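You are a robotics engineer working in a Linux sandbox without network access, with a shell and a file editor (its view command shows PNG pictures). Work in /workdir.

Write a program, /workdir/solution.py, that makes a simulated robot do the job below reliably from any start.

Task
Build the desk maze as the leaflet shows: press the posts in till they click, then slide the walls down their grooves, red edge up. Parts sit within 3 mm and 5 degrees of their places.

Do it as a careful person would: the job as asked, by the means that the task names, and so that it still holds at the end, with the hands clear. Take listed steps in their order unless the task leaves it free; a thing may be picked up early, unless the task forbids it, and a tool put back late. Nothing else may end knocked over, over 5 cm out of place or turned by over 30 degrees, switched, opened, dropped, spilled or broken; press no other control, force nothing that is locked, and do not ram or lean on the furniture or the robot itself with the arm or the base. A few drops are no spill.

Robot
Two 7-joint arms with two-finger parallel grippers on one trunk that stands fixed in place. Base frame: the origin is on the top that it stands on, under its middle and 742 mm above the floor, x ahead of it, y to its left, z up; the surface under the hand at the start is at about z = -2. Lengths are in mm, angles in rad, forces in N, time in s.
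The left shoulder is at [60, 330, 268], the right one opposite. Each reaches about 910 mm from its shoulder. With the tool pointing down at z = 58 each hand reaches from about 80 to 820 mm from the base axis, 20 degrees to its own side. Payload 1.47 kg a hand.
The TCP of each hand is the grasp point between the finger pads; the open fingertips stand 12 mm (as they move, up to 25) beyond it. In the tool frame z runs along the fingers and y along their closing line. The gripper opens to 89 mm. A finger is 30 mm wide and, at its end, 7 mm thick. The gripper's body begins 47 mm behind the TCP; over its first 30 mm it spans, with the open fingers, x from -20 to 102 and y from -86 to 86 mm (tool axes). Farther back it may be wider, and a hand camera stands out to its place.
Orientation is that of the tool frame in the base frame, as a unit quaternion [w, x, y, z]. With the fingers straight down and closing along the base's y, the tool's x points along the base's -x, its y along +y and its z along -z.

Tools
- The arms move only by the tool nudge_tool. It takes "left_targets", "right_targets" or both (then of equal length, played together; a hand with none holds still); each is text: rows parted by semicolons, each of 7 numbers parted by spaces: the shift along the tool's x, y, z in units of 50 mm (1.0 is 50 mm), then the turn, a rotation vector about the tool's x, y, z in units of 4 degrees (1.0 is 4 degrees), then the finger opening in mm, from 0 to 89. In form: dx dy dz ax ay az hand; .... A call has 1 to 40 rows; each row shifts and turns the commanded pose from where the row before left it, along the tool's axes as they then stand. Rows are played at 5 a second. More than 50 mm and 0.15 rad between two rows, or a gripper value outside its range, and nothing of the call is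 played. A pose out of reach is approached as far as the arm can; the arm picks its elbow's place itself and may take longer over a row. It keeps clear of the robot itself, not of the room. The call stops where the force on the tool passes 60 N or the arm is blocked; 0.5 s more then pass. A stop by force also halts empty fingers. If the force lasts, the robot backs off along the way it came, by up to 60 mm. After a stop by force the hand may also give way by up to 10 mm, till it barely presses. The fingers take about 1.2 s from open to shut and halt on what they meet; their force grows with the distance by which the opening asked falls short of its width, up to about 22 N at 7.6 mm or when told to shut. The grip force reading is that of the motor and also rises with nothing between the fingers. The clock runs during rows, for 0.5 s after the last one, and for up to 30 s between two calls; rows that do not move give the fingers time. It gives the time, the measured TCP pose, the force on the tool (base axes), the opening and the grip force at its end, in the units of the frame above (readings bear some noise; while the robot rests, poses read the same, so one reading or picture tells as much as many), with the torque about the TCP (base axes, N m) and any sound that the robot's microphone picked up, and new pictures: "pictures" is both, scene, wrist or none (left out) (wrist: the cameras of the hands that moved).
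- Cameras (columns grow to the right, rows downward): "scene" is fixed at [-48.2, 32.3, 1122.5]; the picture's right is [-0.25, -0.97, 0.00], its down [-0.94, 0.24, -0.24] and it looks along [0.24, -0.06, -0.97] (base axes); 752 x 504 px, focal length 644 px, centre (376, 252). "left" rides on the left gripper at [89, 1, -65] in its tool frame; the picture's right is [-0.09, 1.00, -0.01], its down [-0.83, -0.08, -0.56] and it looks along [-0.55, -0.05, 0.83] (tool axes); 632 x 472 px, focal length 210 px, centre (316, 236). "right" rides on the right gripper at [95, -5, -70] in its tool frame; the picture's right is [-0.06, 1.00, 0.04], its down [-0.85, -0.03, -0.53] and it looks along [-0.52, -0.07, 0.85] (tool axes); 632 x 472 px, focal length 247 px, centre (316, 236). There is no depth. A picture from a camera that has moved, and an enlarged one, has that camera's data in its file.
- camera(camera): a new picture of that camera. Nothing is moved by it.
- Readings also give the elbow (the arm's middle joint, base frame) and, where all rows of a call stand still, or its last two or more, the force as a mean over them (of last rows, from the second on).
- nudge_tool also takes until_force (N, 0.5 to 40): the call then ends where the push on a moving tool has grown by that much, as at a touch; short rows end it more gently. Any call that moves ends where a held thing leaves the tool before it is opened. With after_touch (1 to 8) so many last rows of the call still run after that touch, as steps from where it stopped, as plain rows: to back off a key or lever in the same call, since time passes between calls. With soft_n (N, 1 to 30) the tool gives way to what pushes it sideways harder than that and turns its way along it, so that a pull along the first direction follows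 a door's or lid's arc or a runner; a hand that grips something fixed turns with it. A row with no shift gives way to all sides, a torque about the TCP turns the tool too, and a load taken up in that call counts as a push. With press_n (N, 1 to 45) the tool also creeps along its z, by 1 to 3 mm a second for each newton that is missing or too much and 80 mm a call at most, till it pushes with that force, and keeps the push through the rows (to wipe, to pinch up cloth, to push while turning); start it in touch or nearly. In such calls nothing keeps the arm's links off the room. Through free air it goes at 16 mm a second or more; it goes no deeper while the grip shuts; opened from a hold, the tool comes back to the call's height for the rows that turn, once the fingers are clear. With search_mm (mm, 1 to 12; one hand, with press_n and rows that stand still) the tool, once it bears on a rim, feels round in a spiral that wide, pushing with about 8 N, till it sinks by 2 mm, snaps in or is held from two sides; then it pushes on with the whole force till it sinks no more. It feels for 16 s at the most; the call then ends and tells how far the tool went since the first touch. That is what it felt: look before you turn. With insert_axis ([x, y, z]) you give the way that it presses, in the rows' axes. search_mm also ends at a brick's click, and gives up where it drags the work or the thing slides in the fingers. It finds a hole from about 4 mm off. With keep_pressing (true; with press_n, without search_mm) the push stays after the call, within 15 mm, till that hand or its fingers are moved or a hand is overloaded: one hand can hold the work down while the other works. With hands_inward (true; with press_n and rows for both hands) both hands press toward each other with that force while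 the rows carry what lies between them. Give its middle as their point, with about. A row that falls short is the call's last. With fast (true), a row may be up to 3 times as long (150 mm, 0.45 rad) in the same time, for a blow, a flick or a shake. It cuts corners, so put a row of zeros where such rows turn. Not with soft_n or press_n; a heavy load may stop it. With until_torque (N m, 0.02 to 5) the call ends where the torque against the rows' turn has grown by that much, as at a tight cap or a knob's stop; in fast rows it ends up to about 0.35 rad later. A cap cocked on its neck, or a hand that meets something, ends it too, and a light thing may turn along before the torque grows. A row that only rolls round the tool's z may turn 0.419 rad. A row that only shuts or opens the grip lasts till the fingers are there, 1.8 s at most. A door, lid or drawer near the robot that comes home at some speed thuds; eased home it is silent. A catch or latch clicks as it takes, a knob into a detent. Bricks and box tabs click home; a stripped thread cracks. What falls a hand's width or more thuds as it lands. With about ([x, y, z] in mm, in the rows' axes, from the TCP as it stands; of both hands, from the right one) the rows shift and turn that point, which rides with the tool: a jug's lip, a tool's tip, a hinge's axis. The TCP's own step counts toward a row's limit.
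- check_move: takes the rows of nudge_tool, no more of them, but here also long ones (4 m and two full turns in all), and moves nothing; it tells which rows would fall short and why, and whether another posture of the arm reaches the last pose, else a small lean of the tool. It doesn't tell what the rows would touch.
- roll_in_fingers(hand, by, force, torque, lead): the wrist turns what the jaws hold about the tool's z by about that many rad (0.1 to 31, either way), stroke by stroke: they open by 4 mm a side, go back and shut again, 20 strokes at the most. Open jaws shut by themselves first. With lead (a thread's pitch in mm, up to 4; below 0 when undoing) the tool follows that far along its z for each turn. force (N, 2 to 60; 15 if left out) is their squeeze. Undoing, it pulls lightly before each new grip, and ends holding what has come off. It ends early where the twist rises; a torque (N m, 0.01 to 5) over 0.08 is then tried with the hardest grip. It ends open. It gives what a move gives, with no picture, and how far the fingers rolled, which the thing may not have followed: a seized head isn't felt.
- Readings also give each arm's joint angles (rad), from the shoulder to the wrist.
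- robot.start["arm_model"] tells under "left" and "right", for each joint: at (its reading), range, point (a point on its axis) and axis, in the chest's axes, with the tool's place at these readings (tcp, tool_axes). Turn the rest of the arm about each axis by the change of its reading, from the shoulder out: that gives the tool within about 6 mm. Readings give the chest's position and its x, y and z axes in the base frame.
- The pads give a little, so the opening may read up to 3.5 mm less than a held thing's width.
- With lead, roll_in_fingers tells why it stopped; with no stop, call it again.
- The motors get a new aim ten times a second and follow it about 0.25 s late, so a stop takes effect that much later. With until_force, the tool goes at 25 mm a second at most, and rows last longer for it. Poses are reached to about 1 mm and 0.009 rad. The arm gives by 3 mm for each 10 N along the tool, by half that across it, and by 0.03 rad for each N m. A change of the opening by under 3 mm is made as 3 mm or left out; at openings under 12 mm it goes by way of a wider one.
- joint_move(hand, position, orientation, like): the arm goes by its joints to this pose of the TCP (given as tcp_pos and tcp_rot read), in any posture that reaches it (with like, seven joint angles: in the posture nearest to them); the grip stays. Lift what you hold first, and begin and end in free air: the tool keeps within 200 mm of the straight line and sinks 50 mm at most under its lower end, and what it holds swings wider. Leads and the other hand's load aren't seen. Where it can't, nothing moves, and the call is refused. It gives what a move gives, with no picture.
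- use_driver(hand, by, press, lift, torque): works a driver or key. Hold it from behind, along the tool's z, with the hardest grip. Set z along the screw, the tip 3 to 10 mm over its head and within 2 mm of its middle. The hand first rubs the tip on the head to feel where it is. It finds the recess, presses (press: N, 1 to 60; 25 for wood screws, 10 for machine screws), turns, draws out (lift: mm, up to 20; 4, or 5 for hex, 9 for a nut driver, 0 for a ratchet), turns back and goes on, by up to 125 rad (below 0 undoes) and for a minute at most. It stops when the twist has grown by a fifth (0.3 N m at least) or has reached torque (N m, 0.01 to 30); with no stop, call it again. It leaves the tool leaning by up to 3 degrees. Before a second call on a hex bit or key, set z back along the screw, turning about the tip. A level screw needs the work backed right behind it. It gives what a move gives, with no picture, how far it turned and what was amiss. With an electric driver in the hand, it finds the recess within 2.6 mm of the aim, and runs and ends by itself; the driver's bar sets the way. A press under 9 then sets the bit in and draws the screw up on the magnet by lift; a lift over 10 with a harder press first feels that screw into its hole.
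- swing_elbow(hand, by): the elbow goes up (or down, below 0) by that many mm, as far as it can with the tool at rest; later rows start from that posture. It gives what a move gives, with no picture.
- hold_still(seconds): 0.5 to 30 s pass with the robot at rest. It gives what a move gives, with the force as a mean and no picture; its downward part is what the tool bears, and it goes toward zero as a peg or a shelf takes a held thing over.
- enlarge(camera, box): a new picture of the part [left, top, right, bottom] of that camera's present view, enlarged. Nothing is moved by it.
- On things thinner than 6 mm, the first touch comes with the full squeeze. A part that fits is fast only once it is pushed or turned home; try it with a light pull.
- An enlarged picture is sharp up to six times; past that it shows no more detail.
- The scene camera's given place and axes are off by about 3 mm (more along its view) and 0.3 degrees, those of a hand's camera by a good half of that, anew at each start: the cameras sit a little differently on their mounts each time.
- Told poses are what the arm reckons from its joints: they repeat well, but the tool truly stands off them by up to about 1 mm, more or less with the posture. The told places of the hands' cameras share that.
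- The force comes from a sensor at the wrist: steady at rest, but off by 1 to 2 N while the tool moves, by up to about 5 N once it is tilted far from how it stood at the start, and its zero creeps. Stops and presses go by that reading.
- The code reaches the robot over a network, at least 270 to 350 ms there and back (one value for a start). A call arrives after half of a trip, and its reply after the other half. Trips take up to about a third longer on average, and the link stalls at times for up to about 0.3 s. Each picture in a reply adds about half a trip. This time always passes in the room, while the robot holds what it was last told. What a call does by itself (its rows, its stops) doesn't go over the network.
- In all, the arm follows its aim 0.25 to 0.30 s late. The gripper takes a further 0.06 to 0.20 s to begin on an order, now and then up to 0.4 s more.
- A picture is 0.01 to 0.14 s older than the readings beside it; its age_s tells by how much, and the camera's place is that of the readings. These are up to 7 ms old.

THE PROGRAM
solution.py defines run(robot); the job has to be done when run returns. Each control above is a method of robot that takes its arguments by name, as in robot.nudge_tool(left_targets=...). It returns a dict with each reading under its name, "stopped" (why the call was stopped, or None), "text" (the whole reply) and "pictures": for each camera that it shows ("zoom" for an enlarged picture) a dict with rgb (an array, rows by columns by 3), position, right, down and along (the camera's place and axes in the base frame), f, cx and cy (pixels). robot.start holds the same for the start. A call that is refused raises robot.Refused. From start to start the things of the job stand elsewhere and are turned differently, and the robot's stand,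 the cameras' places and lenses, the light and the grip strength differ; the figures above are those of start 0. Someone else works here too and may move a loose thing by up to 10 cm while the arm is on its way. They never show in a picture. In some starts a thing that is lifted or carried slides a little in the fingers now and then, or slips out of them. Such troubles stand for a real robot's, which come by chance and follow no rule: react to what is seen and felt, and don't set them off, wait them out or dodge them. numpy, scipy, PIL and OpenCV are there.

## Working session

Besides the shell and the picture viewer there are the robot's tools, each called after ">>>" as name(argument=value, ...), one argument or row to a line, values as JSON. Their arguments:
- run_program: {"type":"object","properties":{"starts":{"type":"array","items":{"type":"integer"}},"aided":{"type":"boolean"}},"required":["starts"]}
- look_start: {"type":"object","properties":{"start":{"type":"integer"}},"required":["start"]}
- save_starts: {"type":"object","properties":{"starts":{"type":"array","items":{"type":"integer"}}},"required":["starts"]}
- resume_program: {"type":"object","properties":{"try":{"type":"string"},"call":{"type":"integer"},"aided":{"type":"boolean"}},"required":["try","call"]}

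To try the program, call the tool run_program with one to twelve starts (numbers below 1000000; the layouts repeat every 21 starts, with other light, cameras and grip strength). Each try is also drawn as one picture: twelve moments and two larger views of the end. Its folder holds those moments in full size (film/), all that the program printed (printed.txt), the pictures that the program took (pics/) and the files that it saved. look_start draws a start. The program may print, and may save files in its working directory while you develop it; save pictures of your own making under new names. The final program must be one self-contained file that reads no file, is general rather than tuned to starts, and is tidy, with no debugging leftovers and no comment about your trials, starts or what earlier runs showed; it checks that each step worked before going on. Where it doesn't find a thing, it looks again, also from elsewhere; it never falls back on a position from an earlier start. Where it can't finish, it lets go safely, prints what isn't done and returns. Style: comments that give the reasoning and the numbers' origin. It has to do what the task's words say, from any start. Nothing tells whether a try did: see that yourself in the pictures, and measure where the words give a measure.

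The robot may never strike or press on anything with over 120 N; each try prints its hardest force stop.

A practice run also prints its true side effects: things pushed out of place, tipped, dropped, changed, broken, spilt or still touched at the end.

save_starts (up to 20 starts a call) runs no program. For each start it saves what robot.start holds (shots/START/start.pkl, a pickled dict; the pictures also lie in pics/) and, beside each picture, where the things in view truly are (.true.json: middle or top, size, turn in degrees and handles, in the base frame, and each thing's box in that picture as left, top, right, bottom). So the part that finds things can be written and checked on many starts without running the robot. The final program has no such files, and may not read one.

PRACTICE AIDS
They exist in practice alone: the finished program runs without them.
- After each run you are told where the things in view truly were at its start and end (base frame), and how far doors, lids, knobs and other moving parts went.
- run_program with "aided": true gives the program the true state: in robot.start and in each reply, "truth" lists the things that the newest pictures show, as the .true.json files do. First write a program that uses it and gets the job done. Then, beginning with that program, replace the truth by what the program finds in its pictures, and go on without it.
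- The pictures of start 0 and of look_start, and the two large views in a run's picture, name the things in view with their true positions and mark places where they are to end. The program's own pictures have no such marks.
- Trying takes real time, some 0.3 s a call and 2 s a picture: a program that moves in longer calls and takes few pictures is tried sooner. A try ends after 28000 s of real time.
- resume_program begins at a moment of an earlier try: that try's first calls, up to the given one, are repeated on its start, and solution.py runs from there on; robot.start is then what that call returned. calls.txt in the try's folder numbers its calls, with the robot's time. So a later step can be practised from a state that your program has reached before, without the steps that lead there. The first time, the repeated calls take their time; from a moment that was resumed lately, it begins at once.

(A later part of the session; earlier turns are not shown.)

```bash
cd /workdir; cat src/p8*.py
```

```text
# ---------------------------------------------------------------------------- the job

class Builder:
    """Carries out the job step by step, looking and feeling as it goes."""

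    def __init__(self, robot):
        self.arms = {hand: Arm(robot, hand) for hand in HANDS}
        self.planner = Planner(self.arms)
        self.desk = None
        self.plan = []
        self.losses = []  # places near which a part was last known to be
        self.searches = 0
        self.unchecked = None  # (arm, pose, felt or heard to go home) of a part just let go of

    # Getting about

    def travel(self, arm, tool, joints):
        """Bring a hand to a pose in free air."""
        near = np.abs(joints - arm.joints).max() < 0.3 and apart(arm.tool, tool) < 40
        if self.desk is None:  # before the survey the hands stay high
            arm.swing(tool, joints)
        elif near:
            arm.glide(tool)
        else:
            start, end, last = self.planner.route(arm, tool, joints)
            if start[2, 3] > arm.tool[2, 3] + 5:
                arm.rise(start[2, 3] - arm.tool[2, 3])
            arm.swing(end, last)
            if end[2, 3] > tool[2, 3] + 1:
                arm.glide(tool)

    def rest(self, arm, number=0):
        tool, joints = self.planner.rests[arm.hand][number]
        if np.abs(joints - arm.joints).max() > 0.3 or np.linalg.norm((tool - arm.tool)[:3, 3]) > 10:
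            self.travel(arm, tool, joints)

    def go(self, way):
        self.rest(self.arms[OTHER[way.arm.hand]], way.rest)
        self.travel(way.arm, way.hover, way.joints)

    def look_from(self, arm, tool):
        """A picture from a pose well above the table, or None if the arm cannot get there."""
        joints = arm.chain.posture(tool)
        if joints is None:
            return None
        self.travel(arm, tool, joints)
        return arm.look()

    # Finding things

    def survey(self):
        """Find the board, calibrate the cameras on it, and take note of all else."""
        for arm in self.arms.values():
            arm.grip(WIDE)
            if arm.tool[2, 3] < 290:
                arm.rise(300 - arm.tool[2, 3])
            self.rest(arm)
        views, board = [], None
        # Each hand looks over its half of the table, inward and outward; then again from elsewhere.
        for ahead, height in ((300, 300), (350, 260), (320, 340)):
            for hand, arm in self.arms.items():
                for aside, heading in ((430, -90), (200, -90), (380, 100)):
                    tool = downward((ahead, SIDE[hand] * aside, height), SIDE[hand] * heading * DEG)
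                    views += filter(None, [self.look_from(arm, tool)])
                self.rest(arm)
            sightings = [(find_board(view, BOARD_THICK), view) for view in views]
            sightings = [(apart(guess.frame, view.frame), guess) for guess, view in sightings if guess]
            if sightings:
                board = min(sightings, key=lambda sighting: sighting[0])[1]
                break
        if board is None:
            raise Trouble("the board is not to be found")
        board = self.retry(lambda attempt: self.calibrate(board, views, attempt))
        self.desk = self.planner.desk = Desk(board, [arm.chain.shoulder for arm in self.arms.values()], views)
        for view in views:
            self.desk.notice(view, view.on_level(view.centre, view.eye[2] / 2), 380)
        self.plan = self.retry(self.read_leaflet)

    @staticmethod
    def retry(step, attempts=4):
        for attempt in range(attempts - 1):
            try:
                return step(attempt)
            except Trouble as trouble:
                print(f"Looking again: {trouble}")
        return step(attempts - 1)

    def calibrate(self, board, views, attempt):
        """Each hand sees the board from two sides and feels its height; all views are then mended."""
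        close, touched = [], {}
        for hand, arm in self.arms.items():
            self.rest(self.arms[OTHER[hand]])
            for side in (1, -1):
                place = board.frame @ shift(y=10 * side, z=160 + 15 * attempt)
                heading = bearing(place[:3, 3] - arm.chain.shoulder) + SIDE[hand] * (0.8 + 0.1 * attempt)
                close += filter(None, [self.look_from(arm, downward(place[:3, 3], heading + (side < 0) * np.pi))])
            arm.grip(30)
            arm.rise(board.z + fingertip(30) + 22 - arm.tool[2, 3])
            if arm.touch_down(50, force=3.0, step=2.0) < 2:
                raise Trouble("the board is not to be felt")
            touched[hand] = arm.told[2, 3] - fingertip(30)
            arm.opening = WIDE
            arm.rise(200)
        board, corrections = calibrate(close, board, touched)
        views += close
        for hand, arm in self.arms.items():
            arm.offset, arm.mount = corrections[hand]
        for view in views:
            view.frame = corrections[view.hand][0] @ view.told @ corrections[view.hand][1]
        log("board", board.numbers, touched, [(a.offset[:3, 3], a.mount[:3, 3]) for a in self.arms.values()])
        return board

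    def read_leaflet(self, attempt):
        """The walls of the leaflet's plan, in the order of its steps."""
        sheet, bounds = self.desk.leaflet
        arm = self.arms[HANDS[(attempt + 1) % 2]]
        self.rest(self.arms[OTHER[arm.hand]])
        place = self.desk.board.frame @ shift(70 - 25 * attempt, 70, 250)
        self.look_from(arm, downward(place[:3, 3], self.desk.board.yaw + np.pi / 2, -0.55))
        middle = bounds.mean(0)
        for across, up in ((1, 0), (0, 0), (1, 1), (0, 1)):  # quarter by quarter, till the plan shows
            quarter = box((middle[0], bounds[across, 0]), (middle[1], bounds[up, 1]), 0)
            try:
                walls = read_plan(arm.look(apply(sheet, corners(quarter))), sheet)
            except Trouble:
                continue
            if all(edge in walls for edge in EDGES if leaflet_step(edge) > 3):  # a maze is closed all round
                log("plan", [w for w in walls if leaflet_step(w) == 3])
                return sorted(walls, key=leaflet_step)
        raise Trouble("the leaflet's plan is not to be read")

    def look_over(self, point, height=230):
        """Look at a place on the table, from another side than last time."""
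        self.searches += 1
        way = self.planner.viewpoint(np.r_[point[:2], self.desk.board.table], height, 2.4 * self.searches)
        if way is None:
            return None
        self.go(way)
        way.arm.grip(WIDE)
        return way.arm.look()

    def search(self, kind):
        """Look for parts of a kind: where one was lost, then all over the table, till one turns up."""
        desk = self.desk
        before = [part for part in desk.loose if part.rating > SURE]
        places = list(apply(desk.mat.plane, [(side * x, y, 0) for x, y in (
            (330, 60), (300, -140), (500, 120), (500, -140), (130, -220), (70, 20)) for side in (1, -1)]))
        while self.losses or places:
            point = (self.losses or places).pop(0)
            view = self.look_over(point)
            if view:
                desk.notice(view, point, 260, fallen=True)
            if any(part.shape.kind == kind and part.rating > SURE and part not in before for part in desk.loose):
                return

    def find_board_again(self):
        """Measure the board's place anew by its posts' red tops, in case it has been pushed."""
        old = self.desk.board
        view = self.look_over(old.frame[:3, 3], 260)
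        guess = view and find_board(view, old.z)
        guess = Board(*guess.numbers[:4], old.scale) if guess else old
        tops = [(node, find_mark(view, guess, node, True)) for node in self.desk.built["post"] if view]
        tops = [(node, top) for node, top in tops if top is not None]
        if len(tops) >= 3:
            def placed(x):
                return Board(x[0], x[1], old.z, x[2], old.scale)

            self.desk.board = placed(least_squares(
                lambda x: np.ravel([(placed(x).at(node)[:3, 3] - top)[:2] for node, top in tops]),
                guess.numbers[[0, 1, 3]], loss="soft_l1").x)
            log("board again", self.desk.board.numbers)

    def examine(self, arm, part):
        """Find a part's exact pose in an enlarged picture; forget the part if it is not there."""
        desk, shape = self.desk, part.shape
        view = arm.look(apply(part.frame, corners(grown(part.solid, 14)[1])))
        standing = part.frame[2, 2] > 0.9
        # A part that lies may have its red side at either end.
        guesses = [nudged(part.frame, np.eye(3), np.r_[0, 0, 0, 0, 0, yaw])
                   for yaw in ((0,) if upright(part.frame) == 2 else (0, np.pi))]
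        spread = (6, 6, 0.5, 0.005, 0.005, 0.1) if standing else (8, 8, 0.5, 0.02, 0.02, 0.2)
        others = desk.things(but=part)[1:] + desk.stand
        fits = sorted((fit_part(view, shape, guess, np.eye(3), spread, others, standing) for guess in guesses),
                      key=lambda fit: -fit[1])
        frame, share = fits[0]
        log("examine", shape.kind, frame[:3, 3], (frame - part.frame)[:3, 3], [f[1] for f in fits], pic=(view, shape, frame, part.frame))
        if share < 0.5 or (len(fits) > 1 and share < fits[1][1] + 0.08):
            desk.dismiss(part)
            if part.rating > SURE:
                self.losses.append(part.frame[:3, 3])
            raise Trouble(f"there is no {shape.kind} where one was seen")
        part.frame, part.distance, part.rating = frame, 0.0, 2.0

    def inspect(self, arm, also=np.empty((0, 3))):
        """Measure how the part sits in the hand, in a picture that shows the points `also` too."""
        shape, tool = arm.part.shape, arm.tool
        guess, fits = tool @ arm.held, []
        # One camera tells distance poorly, so a slide is believed only if it fits clearly better.
        for doubt, slide, tilt in ((0.0, 1.4, 0.02), (0.1, 6.0, 0.12), (0.2, 16.0, 0.5)):
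            if slide != 6.0:
                view = arm.look(np.vstack([apply(guess, corners(grown(arm.part.solid, max(slide, 5))[1])), also]))
            frame, share = fit_part(view, shape, guess, tool[:3, :3], (slide, 1.4, slide, 0.005, tilt, 0.01))
            log("inspect", shape.kind, slide, (inverse(tool) @ frame - arm.held)[:3, 3], rotation_vector(inverse(tool) @ frame @ inverse(arm.held)) / DEG, share, pic=(view, shape, frame, guess, tool))
            fits.append((share - doubt, frame))
            if max(fit[0] for fit in fits) > 0.75 - doubt:
                break
        share, frame = max(fits, key=lambda fit: fit[0])
        if share < 0.35:
            raise Trouble(f"the {shape.kind} in the {arm.hand} hand is not to be made out")
        arm.held = inverse(tool) @ frame
        return view

    # Handling parts

    def choose(self, kind):
        """The part of this kind that is easiest to take: (part, Approach, Grasp), or None."""
        best, limit = None, np.inf
        for part in sorted(self.desk.loose, key=lambda part: part.cost):
            doubt = 0 if part.rating > SURE else 100 - 200 * part.rating
            if part.shape.kind == kind and doubt < limit:
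                choice = self.planner.pick(part, min(limit - doubt, 20))
                part.cost = choice[0].cost + doubt if choice else limit + 1
                if choice:
                    best, limit = (part, *choice), part.cost
        return best

    def fetch(self, kind):
        """Pick up a part of this kind."""
        desk = self.desk
        choice = self.choose(kind)
        if choice is None or (self.losses and choice[0].rating <= SURE):
            self.search(kind)
            choice = self.choose(kind)
        if choice is None:
            desk.dismissed.clear()
            raise Trouble(f"no {kind} is to be found within reach")
        part, way, grasp = choice
        for _ in range(3):  # a close look may call for another grasp, which needs its own look
            arm = way.arm
            log("fetch", kind, part.frame[:3, 3], part.rating, arm.hand, way.cost, grasp, way.rest, way.joints)
            try:
                self.go(way)
                arm.grip(max(arm.opening, 50))
                desk.notice(arm.look(), part.frame[:3, 3], 130)
                self.examine(arm, part)
                choice = self.planner.pick(part, 20, hovering=arm)
                if choice is None:
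                    raise Trouble(f"there is no room to grasp a {kind}")
                way, grasp = choice
                if way.arm is arm and alike(arm.tool, way.hover):
                    return self.take(part, way, grasp)
            except Trouble:
                part.failures.update({arm.hand: 0.4, (arm.hand, grasp): 2, **dict.fromkeys(enumerate(grasp), 0.3)})
                raise
        raise Trouble(f"no grasp on a {kind} stands up to a second look")

    def take(self, part, way, grasp):
        arm = way.arm
        tool, width, held = grasp_pose(part, grasp)
        log("take", arm.hand, way.cost, grasp, way.rest)
        self.rest(self.arms[OTHER[arm.hand]], way.rest)
        # Fast to just over the tallest things, then feeling the way down between them.
        arm.opening = width + 2 * grasp.gap
        depth = self.desk.level(part.frame[:3, 3]) + 1.1 * HEIGHT + 42 - tool[2, 3]
        arm.glide(shift(z=depth + 5) @ tool)
        arm.settle(shift(z=depth) @ tool, tolerance=grasp.gap / 6)
        if not arm.reaches(tool):
            raise Trouble(f"the {arm.hand} hand cannot get down to a {part.shape.kind}")
        short = arm.touch_down(arm.tool[2, 3] - tool[2, 3], force=4.0)
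        if short > 3.5:
            part.distance = np.inf
            raise Trouble("the fingers came down on something")
        arm.grip(0)
        log("gripped", short, arm.width, width, (arm.tool - tool)[:3, 3])
        if not -3.5 < arm.width - width < 1.5:  # the pads give by up to 3.5 mm
            arm.grip(width + 2 * grasp.gap)
            part.distance = np.inf
            raise Trouble(f"the fingers have missed the {part.shape.kind}")
        self.desk.loose.remove(part)
        missed = (inverse(arm.tool) @ tool)[:3, 3]
        arm.part, arm.held = part, shift(missed[0], 0, missed[2]) @ held
        arm.rise(way.hover[2, 3] - arm.tool[2, 3], step=20)

    def hand_over(self, giver, ways):
        taker = ways[1].arm
        self.travel(giver, ways[0].tool, ways[0].joints)
        self.inspect(giver)
        options = [giver.tool @ relative for _, relative in handovers(giver.part.shape, giver.held, giver.width)]
        target = next((tool for tool in options if alike(ways[1].tool, tool, 0.25)), None)
        if target is None:
            return  # the part has shifted so much that this has to be planned anew
        width = np.ptp(giver.part.shape.bounds[:, 1])
        taker.grip(width + 2 * GAP)
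        self.travel(taker, target @ shift(z=-STAND_OFF), ways[1].joints)
        taker.glide(target @ shift(z=-22), step=12)
        taker.glide(target, step=4, until_force=5.0)
        if np.linalg.norm((taker.tool - target)[:3, 3]) > 2.5:
            taker.back_off()
            raise Trouble("the hands have touched")
        taker.grip(0)
        log("taken", taker.width, (inverse(target) @ taker.tool)[:3, 3], rotation_vector(inverse(target) @ taker.tool) / DEG)
        if not -3.5 < taker.width - width < 1.5:
            taker.grip(width + 2 * GAP)
            taker.back_off()
            raise Trouble("the second hand has missed the part")
        taker.part, taker.held = giver.part, squared(giver.part.shape, inverse(taker.tool) @ giver.tool @ giver.held)
        giver.release()
        giver.back_off()

    def set_down(self, arm):
        """Put the held part on a free spot of the table."""
        way = self.planner.free_spot(arm)
        log("set down", way.tool[:3, 3])
        self.go(way)
        arm.glide(shift(z=25) @ way.tool)
        arm.touch_down(27, force=3.0, step=3.0)
        part = Part(arm.part.shape, way.tool @ arm.held)
        part.rating, part.cost = 2.0, 0.0
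        self.desk.loose.append(part)
        arm.release()
        arm.rise(way.hover[2, 3] - arm.tool[2, 3], step=20)

    def press_post(self, way, seat, node):
        """Press the held post into a socket till it clicks."""
        arm, board = way.arm, self.desk.board
        peg = PEG * board.scale
        arm.glide(shift(z=HEIGHT * board.scale + peg + 12) @ way.tool, step=15)
        view = self.inspect(arm, apply(board.at(node), corners(box(30, 30, 0))))
        socket = find_mark(view, board, node, False)
        if socket is None:
            raise Lost("the socket is not where it was")
        log("socket", node, socket - board.at(node)[:3, 3])
        seat = shift(*(socket - seat[:3, 3])[:2]) @ seat
        arm.glide(shift(z=peg + 12) @ seat @ inverse(arm.held), step=15)
        arm.settle(shift(z=peg + 2) @ seat @ inverse(arm.held))
        log("settled", (arm.tool @ arm.held - seat)[:3, 3], rotation_vector(arm.tool @ arm.held @ inverse(seat)) / DEG)
        arm.touch_down(arm.over(seat) + 2, force=4.0, step=2.0)
        log("touched", (arm.tool @ arm.held - seat)[:3, 3])
        if not arm.clicked and arm.over(seat) > peg - 2.5:  # the peg stands on the rim
            arm.feel_for_hole(3)
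        if not arm.clicked and arm.over(seat) > peg - 1:
            raise Trouble("the peg has not found its socket")
        for force in (15.0, 28.0, 40.0):  # no harder than it takes
            if not arm.clicked:
                arm.touch_down(max(arm.over(seat), 0) + 0.3 * force + 3, force, step=2.0)
                log("pressed", force, arm.clicked, (arm.tool @ arm.held - seat)[:3, 3], rotation_vector(arm.tool @ arm.held @ inverse(seat)) / DEG)
        self.unchecked = arm, seat, arm.clicked
        arm.release()

    def slide_wall(self, way, seat, edge):
        """Slide the held wall down between two posts."""
        arm, board = way.arm, self.desk.board
        height = HEIGHT * board.scale
        # From 50 mm to the side the camera sees both posts past the wall and the fingers.
        aside = 50 * seat[:3, 1] * np.sign(seat[:3, 1] @ (board.frame - seat)[:3, 3])
        arm.glide(shift(*aside) @ shift(z=height + 25) @ way.tool, step=20)
        view = self.inspect(arm, np.vstack([apply(board.at(node, HEIGHT), corners(box(22, 22, 0))) for node in edge]))
        tops = [find_mark(view, board, node, True, reach=5) for node in edge]
        if any(top is None for top in tops):
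            raise Lost("the posts are not where they were")
        log("tops", edge, [top - board.at(n, HEIGHT)[:3, 3] for top, n in zip(tops, edge)])
        twist = wrap(bearing(tops[1] - tops[0]) - bearing(seat[:, 0]), np.pi)
        seat = shift(*(np.mean(tops, 0) - seat[:3, 3])[:2]) @ seat @ turn(z=twist)
        arm.glide(shift(z=height + 10) @ seat @ inverse(arm.held), step=15)
        arm.settle(shift(z=height + 2) @ seat @ inverse(arm.held))
        log("settled", (arm.tool @ arm.held - seat)[:3, 3], rotation_vector(arm.tool @ arm.held @ inverse(seat)) / DEG)
        arm.touch_down(arm.over(seat) + 2, force=4.0, step=3.0)
        log("lowered", (arm.tool @ arm.held - seat)[:3, 3])
        if arm.over(seat) > height - 5:  # it stands on the posts
            arm.feel_for_hole(2.5)
            log("searched", (arm.tool @ arm.held - seat)[:3, 3])
        if 1.5 < arm.over(seat) < height - 2:
            arm.touch_down(arm.over(seat) + 4, force=12.0, step=3.0)
            log("lowered", arm.over(seat))
        if arm.over(seat) > height / 2:
            raise Trouble("the wall has not found its grooves")
        self.unchecked = arm, seat, True
        arm.release()

    def sits_right(self, arm, kind, seat):
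        """Whether the hand's camera shows a part's red top at its place.

        The camera looks aslant, so a part that stands proud seems to be off to the side.
        """
        shape = self.desk.shapes[kind]
        view = arm.look(apply(seat, corners(grown((seat, shape.bounds), 8)[1])))
        frame, share = fit_part(view, shape, seat, np.eye(3), (3, 3, 0.1, 0.002, 0.002, 0.06), red_only=True)
        off = np.linalg.norm(apply(frame, corners(shape.bounds)) - apply(seat, corners(shape.bounds)), axis=1).max()
        log("sits", kind, (frame - seat)[:3, 3], bearing((inverse(seat) @ frame)[:, 0]) / DEG, off, share, pic=(view, shape, frame, seat))
        return share > 0.55 and off < 1.6

    def push_home(self, arm, kind, seat):
        """Press on a part's top with shut fingertips; returns whether they feel it at its height."""
        arm.grip(0)
        top = seat[:3, 3] + UP * self.desk.shapes[kind].bounds[1, 2]
        tool = downward(top, bearing(-arm.tool[:, 0])) @ shift(z=-fingertip(0))
        arm.glide(shift(z=25) @ tool, step=15)
        height = arm.touch_down(30, force=3.0, step=2.0) - 5
        if height > -2:
            arm.touch_down(height + 16, force=40.0 if kind == "post" else 20.0, step=2.0)
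            arm.rise(tool[2, 3] + max(height, 0) + 5 - (arm.offset @ arm.aim)[2, 3], step=10)
            height = arm.touch_down(arm.tool[2, 3] - tool[2, 3] + 5, force=3.0, step=2.0) - 5
        log("pushed", height)
        arm.rise(40)
        return abs(height) < 1.5

    def check(self, kind, place):
        """See that the part just let go of is home; press it home if it is not."""
        arm, seat, went_home = self.unchecked
        arm.rise(self.desk.board.z + HEIGHT + 65 - arm.tool[2, 3], step=15)
        home = went_home and self.sits_right(arm, kind, seat) or self.push_home(arm, kind, seat)
        self.unchecked = None
        if not home:
            self.losses.append(seat[:3, 3])
            raise Trouble(f"the {kind} has not gone home")
        self.desk.built[kind].append(place)

    def advance(self, kind, place):
        """Take the next step toward having a part at this place."""
        arm = next((arm for arm in self.arms.values() if arm.part), None)
        if self.unchecked:
            self.check(kind, place)
        elif arm is None:
            self.fetch(kind)
        elif arm.part.setbacks > 3:  # a new grip is worth a try
            self.set_down(arm)
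        elif placing := self.planner.placing(arm, place):
            self.go(placing[0])
            (self.press_post if kind == "post" else self.slide_wall)(*placing, place)
        elif meeting := self.planner.meeting(arm):
            self.rest(meeting[1].arm)
            self.hand_over(arm, meeting)
        else:
            self.set_down(arm)

    def recover(self):
        """After trouble: find out what the hands still hold, and lift them clear."""
        for arm in self.arms.values():
            if arm.part:
                arm.rise(0, rest=4)
                arm.part.setbacks += 1
                if arm.width < WIDTH / 3:
                    print(f"A {arm.part.shape.kind} has slipped out of the {arm.hand} hand.")
                    self.losses.append(arm.tool[:3, 3])
                    arm.release()
            if arm.tool[2, 3] < self.desk.board.table + HOVER - 20:
                arm.rise(self.desk.board.table + HOVER - arm.tool[2, 3], step=15)

    def put(self, kind, place):
        """Keep at it until a part of this kind sits at its place."""
        trouble = None
        for _ in range(40):
            try:
                if trouble:
                    self.recover()
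                if isinstance(trouble, Lost):
                    self.find_board_again()
                trouble = None
                self.advance(kind, place)
            except Trouble as error:
                trouble = error
                print(f"Trying again: {error}")
            if place in self.desk.built[kind]:
                log("BUILT", kind, place)
                return
        raise Trouble(f"the {kind} at {place} would not go in")

    def build(self):
        self.survey()
        for node in SOCKETS:
            self.put("post", node)
        for edge in self.plan:
            self.put("wall", edge)

    def finish(self):
        """Put down whatever is still held and take the hands away."""
        for arm in sorted(self.arms.values(), key=lambda arm: arm.part is None):
            try:
                if self.desk:
                    self.recover()
                if arm.part:
                    self.set_down(arm)
                self.rest(arm)
            except Trouble as trouble:
                print(f"The {arm.hand} hand stays where it is: {trouble}")


def run(robot):
    builder = Builder(robot)
    try:
        builder.build()
        print("The maze is built.")
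    except Trouble as trouble:
        built = builder.desk.built if builder.desk else {"post": [], "wall": []}
        print(f"Not finished: {trouble}.")
        print("Posts missing:", [node for node in SOCKETS if node not in built["post"]])
        print("Walls missing:", [edge for edge in builder.plan if edge not in built["wall"]] or "all")
    builder.finish()
```

```bash
cd /workdir; cat src/p3*.py src/p4*.py
```

```text
# -------------------------------------------------------------------------- the board

class Board:
    """The socket grid: its origin is the middle of the top face, x runs along the rows."""

    def __init__(self, x, y, z, yaw, scale):
        self.numbers = np.array([x, y, z, yaw, scale])
        self.frame = shift(x, y, z) @ turn(z=yaw)
        self.z, self.yaw, self.scale = z, yaw, scale
        self.table = z - BOARD_THICK * scale

    def at(self, node, height=0.0):
        """Pose of a node, or of a place between nodes, `height` (at scale 1) over the board."""
        local = np.array([(node[0] - 1.5) * PITCH, (node[1] - 1) * PITCH, height])
        return self.frame @ shift(*(local * self.scale))


def find_board(view, z, least=0.8, most=1.2):
    """A first estimate, at a scale in this range, from the START and GOAL squares."""
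    smooth = cv2.GaussianBlur(view.rgb, (0, 0), 0.8)

    def squares(colour):
        return [(frame, (a + b) / 2) for level in (0.15, 0.25, 0.35)
                for frame, a, b, fill, _ in patches(view, colour(smooth) > level, z)
                if least * LABEL < b <= a < most * LABEL and a < 1.2 * b and fill > 0.8]

    best, limit = None, 0.25
    for (start, a), (goal, b) in itertools.product(squares(greenness), squares(yellowness)):
        way = (goal - start)[:3, 3]  # two cells along and one back
        scale = np.linalg.norm(way) / (PITCH * np.sqrt(5))
        if not least < scale < most:
            continue
        yaw = bearing(way) - np.arctan(0.5)
        misfit = sum(abs(wrap(bearing(f[:, 0]) - yaw, np.pi / 2)) + abs(side / scale / LABEL - 1)
                     for f, side in ((start, a), (goal, b)))
        if misfit < limit:
            best, limit = Board(*((start + goal)[:3, 3] / 2), yaw, scale), misfit
    return best


def find_mark(view, board, node, filled, reach=7.0):
    """Centre of a socket's white rim or, if filled, of its post's red top; None if unseen."""
    plane = board.at(node, HEIGHT - CAP / 2 if filled else 0.0)
    step = 0.2 * board.scale
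    size = 32 if filled else 45  # in steps; a post's pattern ends short of the walls beside it
    image, to_base = view.flattened(plane, size * step + reach, step)
    x, y = np.abs(np.mgrid[-size:size + 1, -size:size + 1]) * 0.2
    outer, inner = np.maximum(x, y), np.minimum(x, y)
    if filled:  # the core and the four ribs make five red squares
        pattern = (outer <= CORE / 2) | ((inner >= CORE / 2) & (outer <= WIDTH / 2))
        image = np.clip(redness(image), 0.15, 0.6)
    else:
        pattern = (outer > CORE / 2 + 0.3) & (outer <= WIDTH / 2)
        image = np.sqrt(image.mean(2))
    blur = max(0.7 / view.pixels_per_mm(plane[:3, 3]) / step, 1.0)
    pattern = cv2.GaussianBlur(pattern.astype(np.float32), (0, 0), blur)
    cell, score = peak(cv2.matchTemplate(image, pattern, cv2.TM_CCOEFF_NORMED))
    place = to_base(cell + size)
    whole = view.shows(place + corners(box(WIDTH + 3, WIDTH + 3, 0)) @ plane[:3, :3].T).all()
    return place if score > 0.72 and whole else None


def calibrate(views, board, touched):
    """Fit the board, the cameras' mounting errors and the arms' offsets to the sockets.

    Each hand's views face opposite ways, so a level error of its camera's mount shows
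    as a disagreement between them. A height error does not; `touched`, the board's
    height as felt by each hand, settles that. What the two arms still disagree by is
    split between them. Returns the board and, for each hand, (offset, mount).
    """
    z = np.mean(list(touched.values()))
    sights = []
    for view in views:
        guess = find_board(view, z) or board
        places = [(node, find_mark(view, guess, node, False)) for node in SOCKETS]
        seen = [(view, node, view.project(place)) for node, place in places if place is not None]
        if len(seen) < 4:
            raise Trouble("too few sockets are to be seen")
        sights += seen

    def corrections(x):
        middle = shift(x[0], x[1], z)
        return {hand: (middle @ shift(*(SIDE[hand] * x[16:18]), z - touched[hand])
                       @ turn(z=SIDE[hand] * x[18]) @ inverse(middle),
                       pose(x[k:k + 3], rotation(x[k + 3:k + 6])))
                for hand, k in zip(HANDS, (4, 10))}

    # The mounts are told to about 2 mm and 0.2 degrees, the arms to 1 mm; a sighting is good to 0.1 mm.
    spread = np.r_[np.tile(np.repeat([2.0, 0.2 * DEG], 3), 2), 1.0, 1.0, 0.2 * DEG]

    def misfit(x):
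        grid, mend = Board(x[0], x[1], z, x[2], x[3]), corrections(x)
        for view in views:
            view.frame = mend[view.hand][0] @ view.told @ mend[view.hand][1]
        errors = [(view.on_level(pixel, z) - grid.at(node)[:3, 3])[:2] for view, node, pixel in sights]
        return np.r_[np.ravel(errors) / 0.1, x[4:] / spread]

    first = np.r_[board.numbers[[0, 1, 3, 4]], np.zeros(len(spread))]
    x = least_squares(misfit, first, loss="soft_l1", f_scale=2.0, x_scale="jac").x
    if np.median(np.abs(misfit(x))) > 4:
        raise Trouble("the views of the board disagree")
    return Board(x[0], x[1], z, x[2], x[3]), corrections(x)




# ------------------------------------------------------------ the mat and the leaflet

class Mat:
    """A map of where the table's mat has been seen bare. All else may be in the way."""

    STEP, HALF = 2.0, np.array([800.0, 500.0])

    def __init__(self, board):
        self.plane = board.frame @ shift(z=board.table - board.z)
        self.seen = np.zeros((2 * self.HALF[::-1] / self.STEP + 1).astype(int), bool)
        self.tints = {}

    def add(self, view):
        logs = np.log(cv2.GaussianBlur(view.rgb, (0, 0), 1.0) + 6)
        tint = logs[..., [0, 2]] - logs[..., [1]]
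        if view.hand not in self.tints:  # each camera has its own cast; most of what surrounds the board is mat
            ring = apply(self.plane, [(x, y, 0) for x in range(-450, 451, 15) for y in range(-180, 150, 15)
                                      if abs(x) > 2.2 * PITCH])
            columns, rows = view.project(ring[view.shows(ring)]).astype(int).T
            self.tints[view.hand] = np.median(tint[rows, columns], 0)
        mask = copy.copy(view)
        alike = np.linalg.norm(tint - self.tints[view.hand], axis=2) < 0.09  # grey is 0.2 or more away
        alike &= logs[..., 1] > np.log(35)  # black has no tint to speak of
        mask.rgb = np.pad(alike[1:-1, 1:-1], 1).astype(np.float32)
        self.seen |= ndimage.binary_opening(mask.flattened(self.plane, self.HALF, self.STEP)[0] > 0.5)

    def bare(self, points):
        """Which of these points stand over bare mat."""
        cells = np.round((apply(inverse(self.plane), points)[..., :2] + self.HALF) / self.STEP).astype(int)
        cells = np.clip(cells, 0, np.subtract(self.seen.shape[::-1], 1))
        return self.seen[cells[..., 1], cells[..., 0]]


def find_leaflet(mat):
    """The sheet behind the board as (pose, box), from the mat that it covers.

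    The origin is on the sheet's foot line; y runs up the sheet and z out of its face.
    """
    def border(frame, across, start):
        """How sharply, and at which y of the frame, bare mat gives way to something long."""
        ys = np.arange(start, start + 300, 2.0)
        bare = mat.bare(apply(frame, np.stack(np.meshgrid(across, ys, 0.0), -1)))[..., 0].mean(1)
        return max((bare[k - 5:k].mean() - bare[k:k + 5].mean() - bare[k:k + 40].mean(), ys[k])
                   for k in range(5, len(ys) - 40))

    (sharpness, distance), yaw = max((border(mat.plane @ turn(z=yaw), np.arange(-170, 171, 4), PITCH), yaw)
                                     for yaw in np.arange(-20, 20.1, 0.5) * DEG)
    line = mat.plane @ turn(z=yaw) @ shift(y=distance)
    ends = [-side * border(line @ turn(z=side * np.pi / 2), -side * np.arange(-70, -4, 2), -330)[1]
            for side in (-1, 1)]
    if sharpness < 0.4:
        raise Trouble("the leaflet is not to be seen")
    return line @ turn(x=LEAFLET_SLOPE), box(ends, (0, (ends[1] - ends[0]) / np.sqrt(2)), (-60, 0))


def read_plan(view, sheet):
    """The edges of the grid that carry a wall in the leaflet's view "from above"."""
    page = copy.copy(view)
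    page.frame = inverse(sheet) @ view.frame
    plan = find_board(page, 0.0, 0.15, 0.5)
    if plan is None or not view.shows([(sheet @ plan.at(node))[:3, 3] for node in NODES], border=12).all():
        raise Trouble("the leaflet's plan is not to be seen")
    drawn = []
    for a, b in EDGES:
        middle = plan.at(np.add(a, b) / 2) @ turn(z=bearing(np.subtract(b, a)))
        strip, _ = page.flattened(middle, np.array([PITCH / 4, WIDTH]) * plan.scale, plan.scale)
        if redness(strip).mean(1).max() > 0.35:
            drawn.append((a, b))
    return drawn


def leaflet_step(edge):
    """The leaflet's step for a wall: inner walls, then the back, the sides and the front."""
    column, row = np.add(*edge) / 2
    return 4 if row == 2 else 6 if row == 0 else 5 if column in (0, 3) else 3
# -------------------------------------------------------------------------- the parts

class Shape:
    """A part as white and red boxes, with points along their edges for fitting.

    The origin is the middle of the part's body and z points to its red face.
    """

    def __init__(self, kind, white, red, scale, spacing):
        self.kind = kind
        self.boxes = [scale * b for b in (*white, *red)]
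        self.bounds = np.array([np.min(self.boxes, (0, 1)), np.max(self.boxes, (0, 1))])
        rows = []
        for k, bounds in enumerate(self.boxes):
            for along, a, b in itertools.product(range(3), (0, 1), (0, 1)):
                u, v = (along + 1) % 3, (along + 2) % 3
                low, high = bounds[:, along]
                gap = spacing / 2 if high - low < 15 else spacing  # short edges fix the ends
                count = int((high - low) / gap) if high - low > 1 else 0
                for t in (np.arange(count) + 1) / (count + 1):
                    point = np.zeros(3)
                    point[[along, u, v]] = low + t * (high - low), bounds[a, u], bounds[b, v]
                    faces = (2 * a - 1) * np.eye(3)[u], (2 * b - 1) * np.eye(3)[v]
                    rows.append((point, np.eye(3)[along], faces, k >= len(white)))
        self.points, self.tangents, self.faces, self.red = (np.array(c) for c in zip(*rows))

    def outline(self, view, frame, solids=()):
        """The edge points that bound the part's boxes in this view, with their outward normals."""
        sight = apply(inverse(frame), view.eye) - self.points
        facing = np.einsum("nkd,nd->nk", self.faces, sight) > 0
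        chosen = np.flatnonzero(facing[:, 0] != facing[:, 1])
        own = [(frame, b) for b in self.boxes]
        chosen = chosen[view.shows(apply(frame, self.points[chosen]), [*own, *solids], border=6)]
        points = self.points[chosen]
        out = unit(np.cross(self.tangents[chosen], sight[chosen]))
        out *= np.sign(np.sum(out * self.faces[chosen].sum(1), 1))[:, None]
        # An edge with more of the part's own white behind it has no contrast to rely on.
        beyond = apply(frame, points + 0.4 * out - 100 * unit(sight[chosen]))
        keep = self.red[chosen] | ~view.hidden(beyond, own)
        chosen, points, out = chosen[keep], points[keep], out[keep]
        pixels = view.project(apply(frame, points))
        run = unit(view.project(apply(frame, points + 0.1 * self.tangents[chosen])) - pixels)
        away = view.project(apply(frame, points + 0.1 * out)) - pixels
        return points, unit(away - run * np.sum(away * run, 1, keepdims=True)), self.red[chosen]


def post_shape(scale):
    top, half = HEIGHT / 2, WIDTH / 2
    signs = list(itertools.product((-1, 1), repeat=2))
    ribs = [box((a * GROOVE / 2, a * half), (b * GROOVE / 2, b * half), (-top, top - CAP)) for a, b in signs]
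    # The peg's last 2.5 mm taper to half its width.
    core = [box(CORE, CORE, (2.5 - top - PEG, top - CAP)), box(CORE / 2, CORE / 2, (-top - PEG, 0.9 - top - PEG))]
    caps = [box((a * CORE / 2, a * half), (b * CORE / 2, b * half), (top - CAP, top)) for a, b in signs]
    return Shape("post", ribs + core, caps + [box(CORE, CORE, (top - CAP, top))], scale, 1.2)


def wall_shape(scale):
    top = HEIGHT / 2
    white = [box(WALL_BODY, WIDTH, (-top, top - CAP)), box(WALL_LENGTH, TONGUE, (-top, top - CAP))]
    return Shape("wall", white, [box(WALL_BODY, WIDTH, (top - CAP, top))], scale, 2.0)


def nudged(frame, axes, change):
    """`frame` shifted along and turned about `axes` by the six numbers of `change`."""
    return pose(frame[:3, 3] + axes @ change[:3], rotation(axes @ change[3:]) @ frame[:3, :3])


def fit_part(view, shape, guess, axes, spread, solids=(), red_only=False):
    """Lay a part's outline on the picture's edges.

    `spread` says how far the part may be from `guess` along and about `axes`. A grid
    search over that range is followed by least squares on the edges found nearby.
    Returns the pose and the share of the outline that has an edge under it.
    """
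    density = view.pixels_per_mm(guess[:3, 3])
    spread = np.asarray(spread, float)
    # White parts stand out best in the red channel, as the mat is green and the board black.
    layers = np.log(view.rgb[..., 0] + 8), 2 * np.clip(redness(view.rgb), 0.1, 0.9)

    def contrast(blurred, pixels, normals, red, gap):
        sides = []
        for spot in (pixels - gap * normals, pixels + gap * normals):
            white_value, red_value = (cv2.remap(layer, spot.astype(np.float32), None, cv2.INTER_LINEAR,
                                                borderMode=cv2.BORDER_REPLICATE) for layer in blurred)
            sides.append(np.where(red, red_value, white_value))
        return sides[0] - sides[1]

    def outline(frame):
        points, normals, red = shape.outline(view, frame, solids)
        return (points[red], normals[red], red[red]) if red_only else (points, normals, red)

    points, normals, red = outline(guess)
    if len(points) < 15:
        return guess, 0.0
    grain = np.repeat([0.9, 1.2 / np.abs(shape.bounds).max()], 3)  # moves an edge by about 1 mm
    coarse = next(c for c in 1.2 ** np.arange(20) if np.prod(2 * (spread // (c * grain)) + 1) < 8000)
    grid = np.array(list(itertools.product(*(g * np.arange(-(s // g), s // g + 1)
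                                             for s, g in zip(spread, coarse * grain)))))
    blurred = [cv2.GaussianBlur(layer, (0, 0), max(0.3 * coarse * density, 0.7)) for layer in layers]
    pixels = np.array([view.project(apply(nudged(guess, axes, g), points)) for g in grid])
    score = np.tanh(contrast(blurred, pixels, normals, red, max(0.6 * coarse * density, 1)) / 0.4).mean(1)
    change = grid[np.argmax(score - 0.02 * np.sum((grid / spread) ** 2, 1))]

    blurred = [cv2.GaussianBlur(layer, (0, 0), 0.9) for layer in layers]
    for reach in (1.6 * coarse, 1.2, 0.8, 0.6, 0.6):
        frame = nudged(guess, axes, change)
        points, normals, red = outline(frame)
        if len(points) < 15:
            return guess, 0.0
        pixels = view.project(apply(frame, points))
        offsets = np.linspace(-1, 1, 41) * max(reach * density, 2)
        slope = contrast(blurred, pixels + offsets[:, None, None] * normals, normals, red, 1.5)
        crest = np.maximum(slope - 0.75 * slope.max(0), 1e-9)
        found = offsets @ crest / crest.sum(0)
        good = (slope.max(0) > 0.07) & (np.abs(found) < 0.85 * offsets[-1])

        def misfit(x):
            moved = view.project(apply(nudged(guess, axes, x), points)) - pixels
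            across = (np.sum(moved * normals, 1) - found)[good] / density / 0.15
            # Points on one edge err alike, so all of them count as some 15 sightings.
            return np.r_[np.sign(across) * np.sqrt(np.log1p(across ** 2) * 15 / len(points)), 2 * x / spread]

        change = least_squares(misfit, change, x_scale=spread, max_nfev=15).x
    close = good & (np.abs(found) < max(0.4 * density, 1))
    # The long sides fit wherever the part has slid along them, so the ends get an equal say.
    sides = np.abs(normals @ np.linalg.eigh(normals.T @ normals)[1][:, 1]) > 0.7
    return nudged(guess, axes, change), np.sqrt(np.prod([close[group].mean() if group.any() else 0.0
                                                        for group in (sides, ~sides)]))


def spot_walls(view, level, scale):
    """Poses of walls that stand on `level`, found by their red tops."""
    red = redness(cv2.GaussianBlur(view.rgb, (0, 0), 0.6))
    found = []
    for frame, length, width, fill, colours in patches(view, red > 0.4, level + HEIGHT * scale):
        if (abs(length / scale - WALL_BODY) < 9 and 7 < width / scale < 19 and fill > 0.6
                and np.median(redness(colours)) > 0.5):
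            found.append(frame @ shift(z=-HEIGHT / 2 * scale))
    return found


def spot_bars(view, centre, half, length, width):
    """White bars of this size on the level of `centre`: [(pose, contrast)], x along the bar.

    A bar counts by the least of its contrasts to the strips along both sides and
    across both ends, so longer or broader white things do not answer.
    """
    step = length / 20
    image, to_base = view.flattened(shift(*centre), half, step)
    # White is bright in both red and blue; the mat and the board are dark in both.
    dim, bright = np.moveaxis(np.log(np.sort(image[..., ::2], 2) + 8), 2, 0).copy()
    size = int((length / 2 + 18) / step)
    y, x = np.mgrid[-size:size + 1, -size:size + 1] * step
    angles = np.arange(18) * 10 * DEG
    scores = []
    for angle in angles:
        along, across = x * np.cos(angle) + y * np.sin(angle), y * np.cos(angle) - x * np.sin(angle)

        def mean(layer, a0, a1, c0, c1):
            area = ((along >= a0) & (along <= a1) & (across >= c0) & (across <= c1)).astype(np.float32)
            return cv2.filter2D(layer, -1, area / area.sum(), borderType=cv2.BORDER_REPLICATE)

        a, c = length / 2, width / 2
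        inside = np.min([mean(dim, k * a / 3.3, (k + 2) * a / 3.3, 1 - c, c - 1) for k in (-3, -1, 1)], 0)
        around = np.sort([mean(bright, -a, a, c + 5, c + 10), mean(bright, -a, a, -c - 10, -c - 5),
                          mean(bright, a + 8, a + 14, -c, c), mean(bright, -a - 14, -a - 8, -c, c)], 0)
        scores.append(inside - 0.6 * around[3] - 0.4 * around[2])
    best, which = np.max(scores, 0), np.argmax(scores, 0)
    tops = (best == ndimage.maximum_filter(best, 17)) & (best > 0.1)
    return [(pose(to_base((c, r))) @ turn(z=angles[which[r, c]]), best[r, c]) for r, c in np.argwhere(tops)]
```

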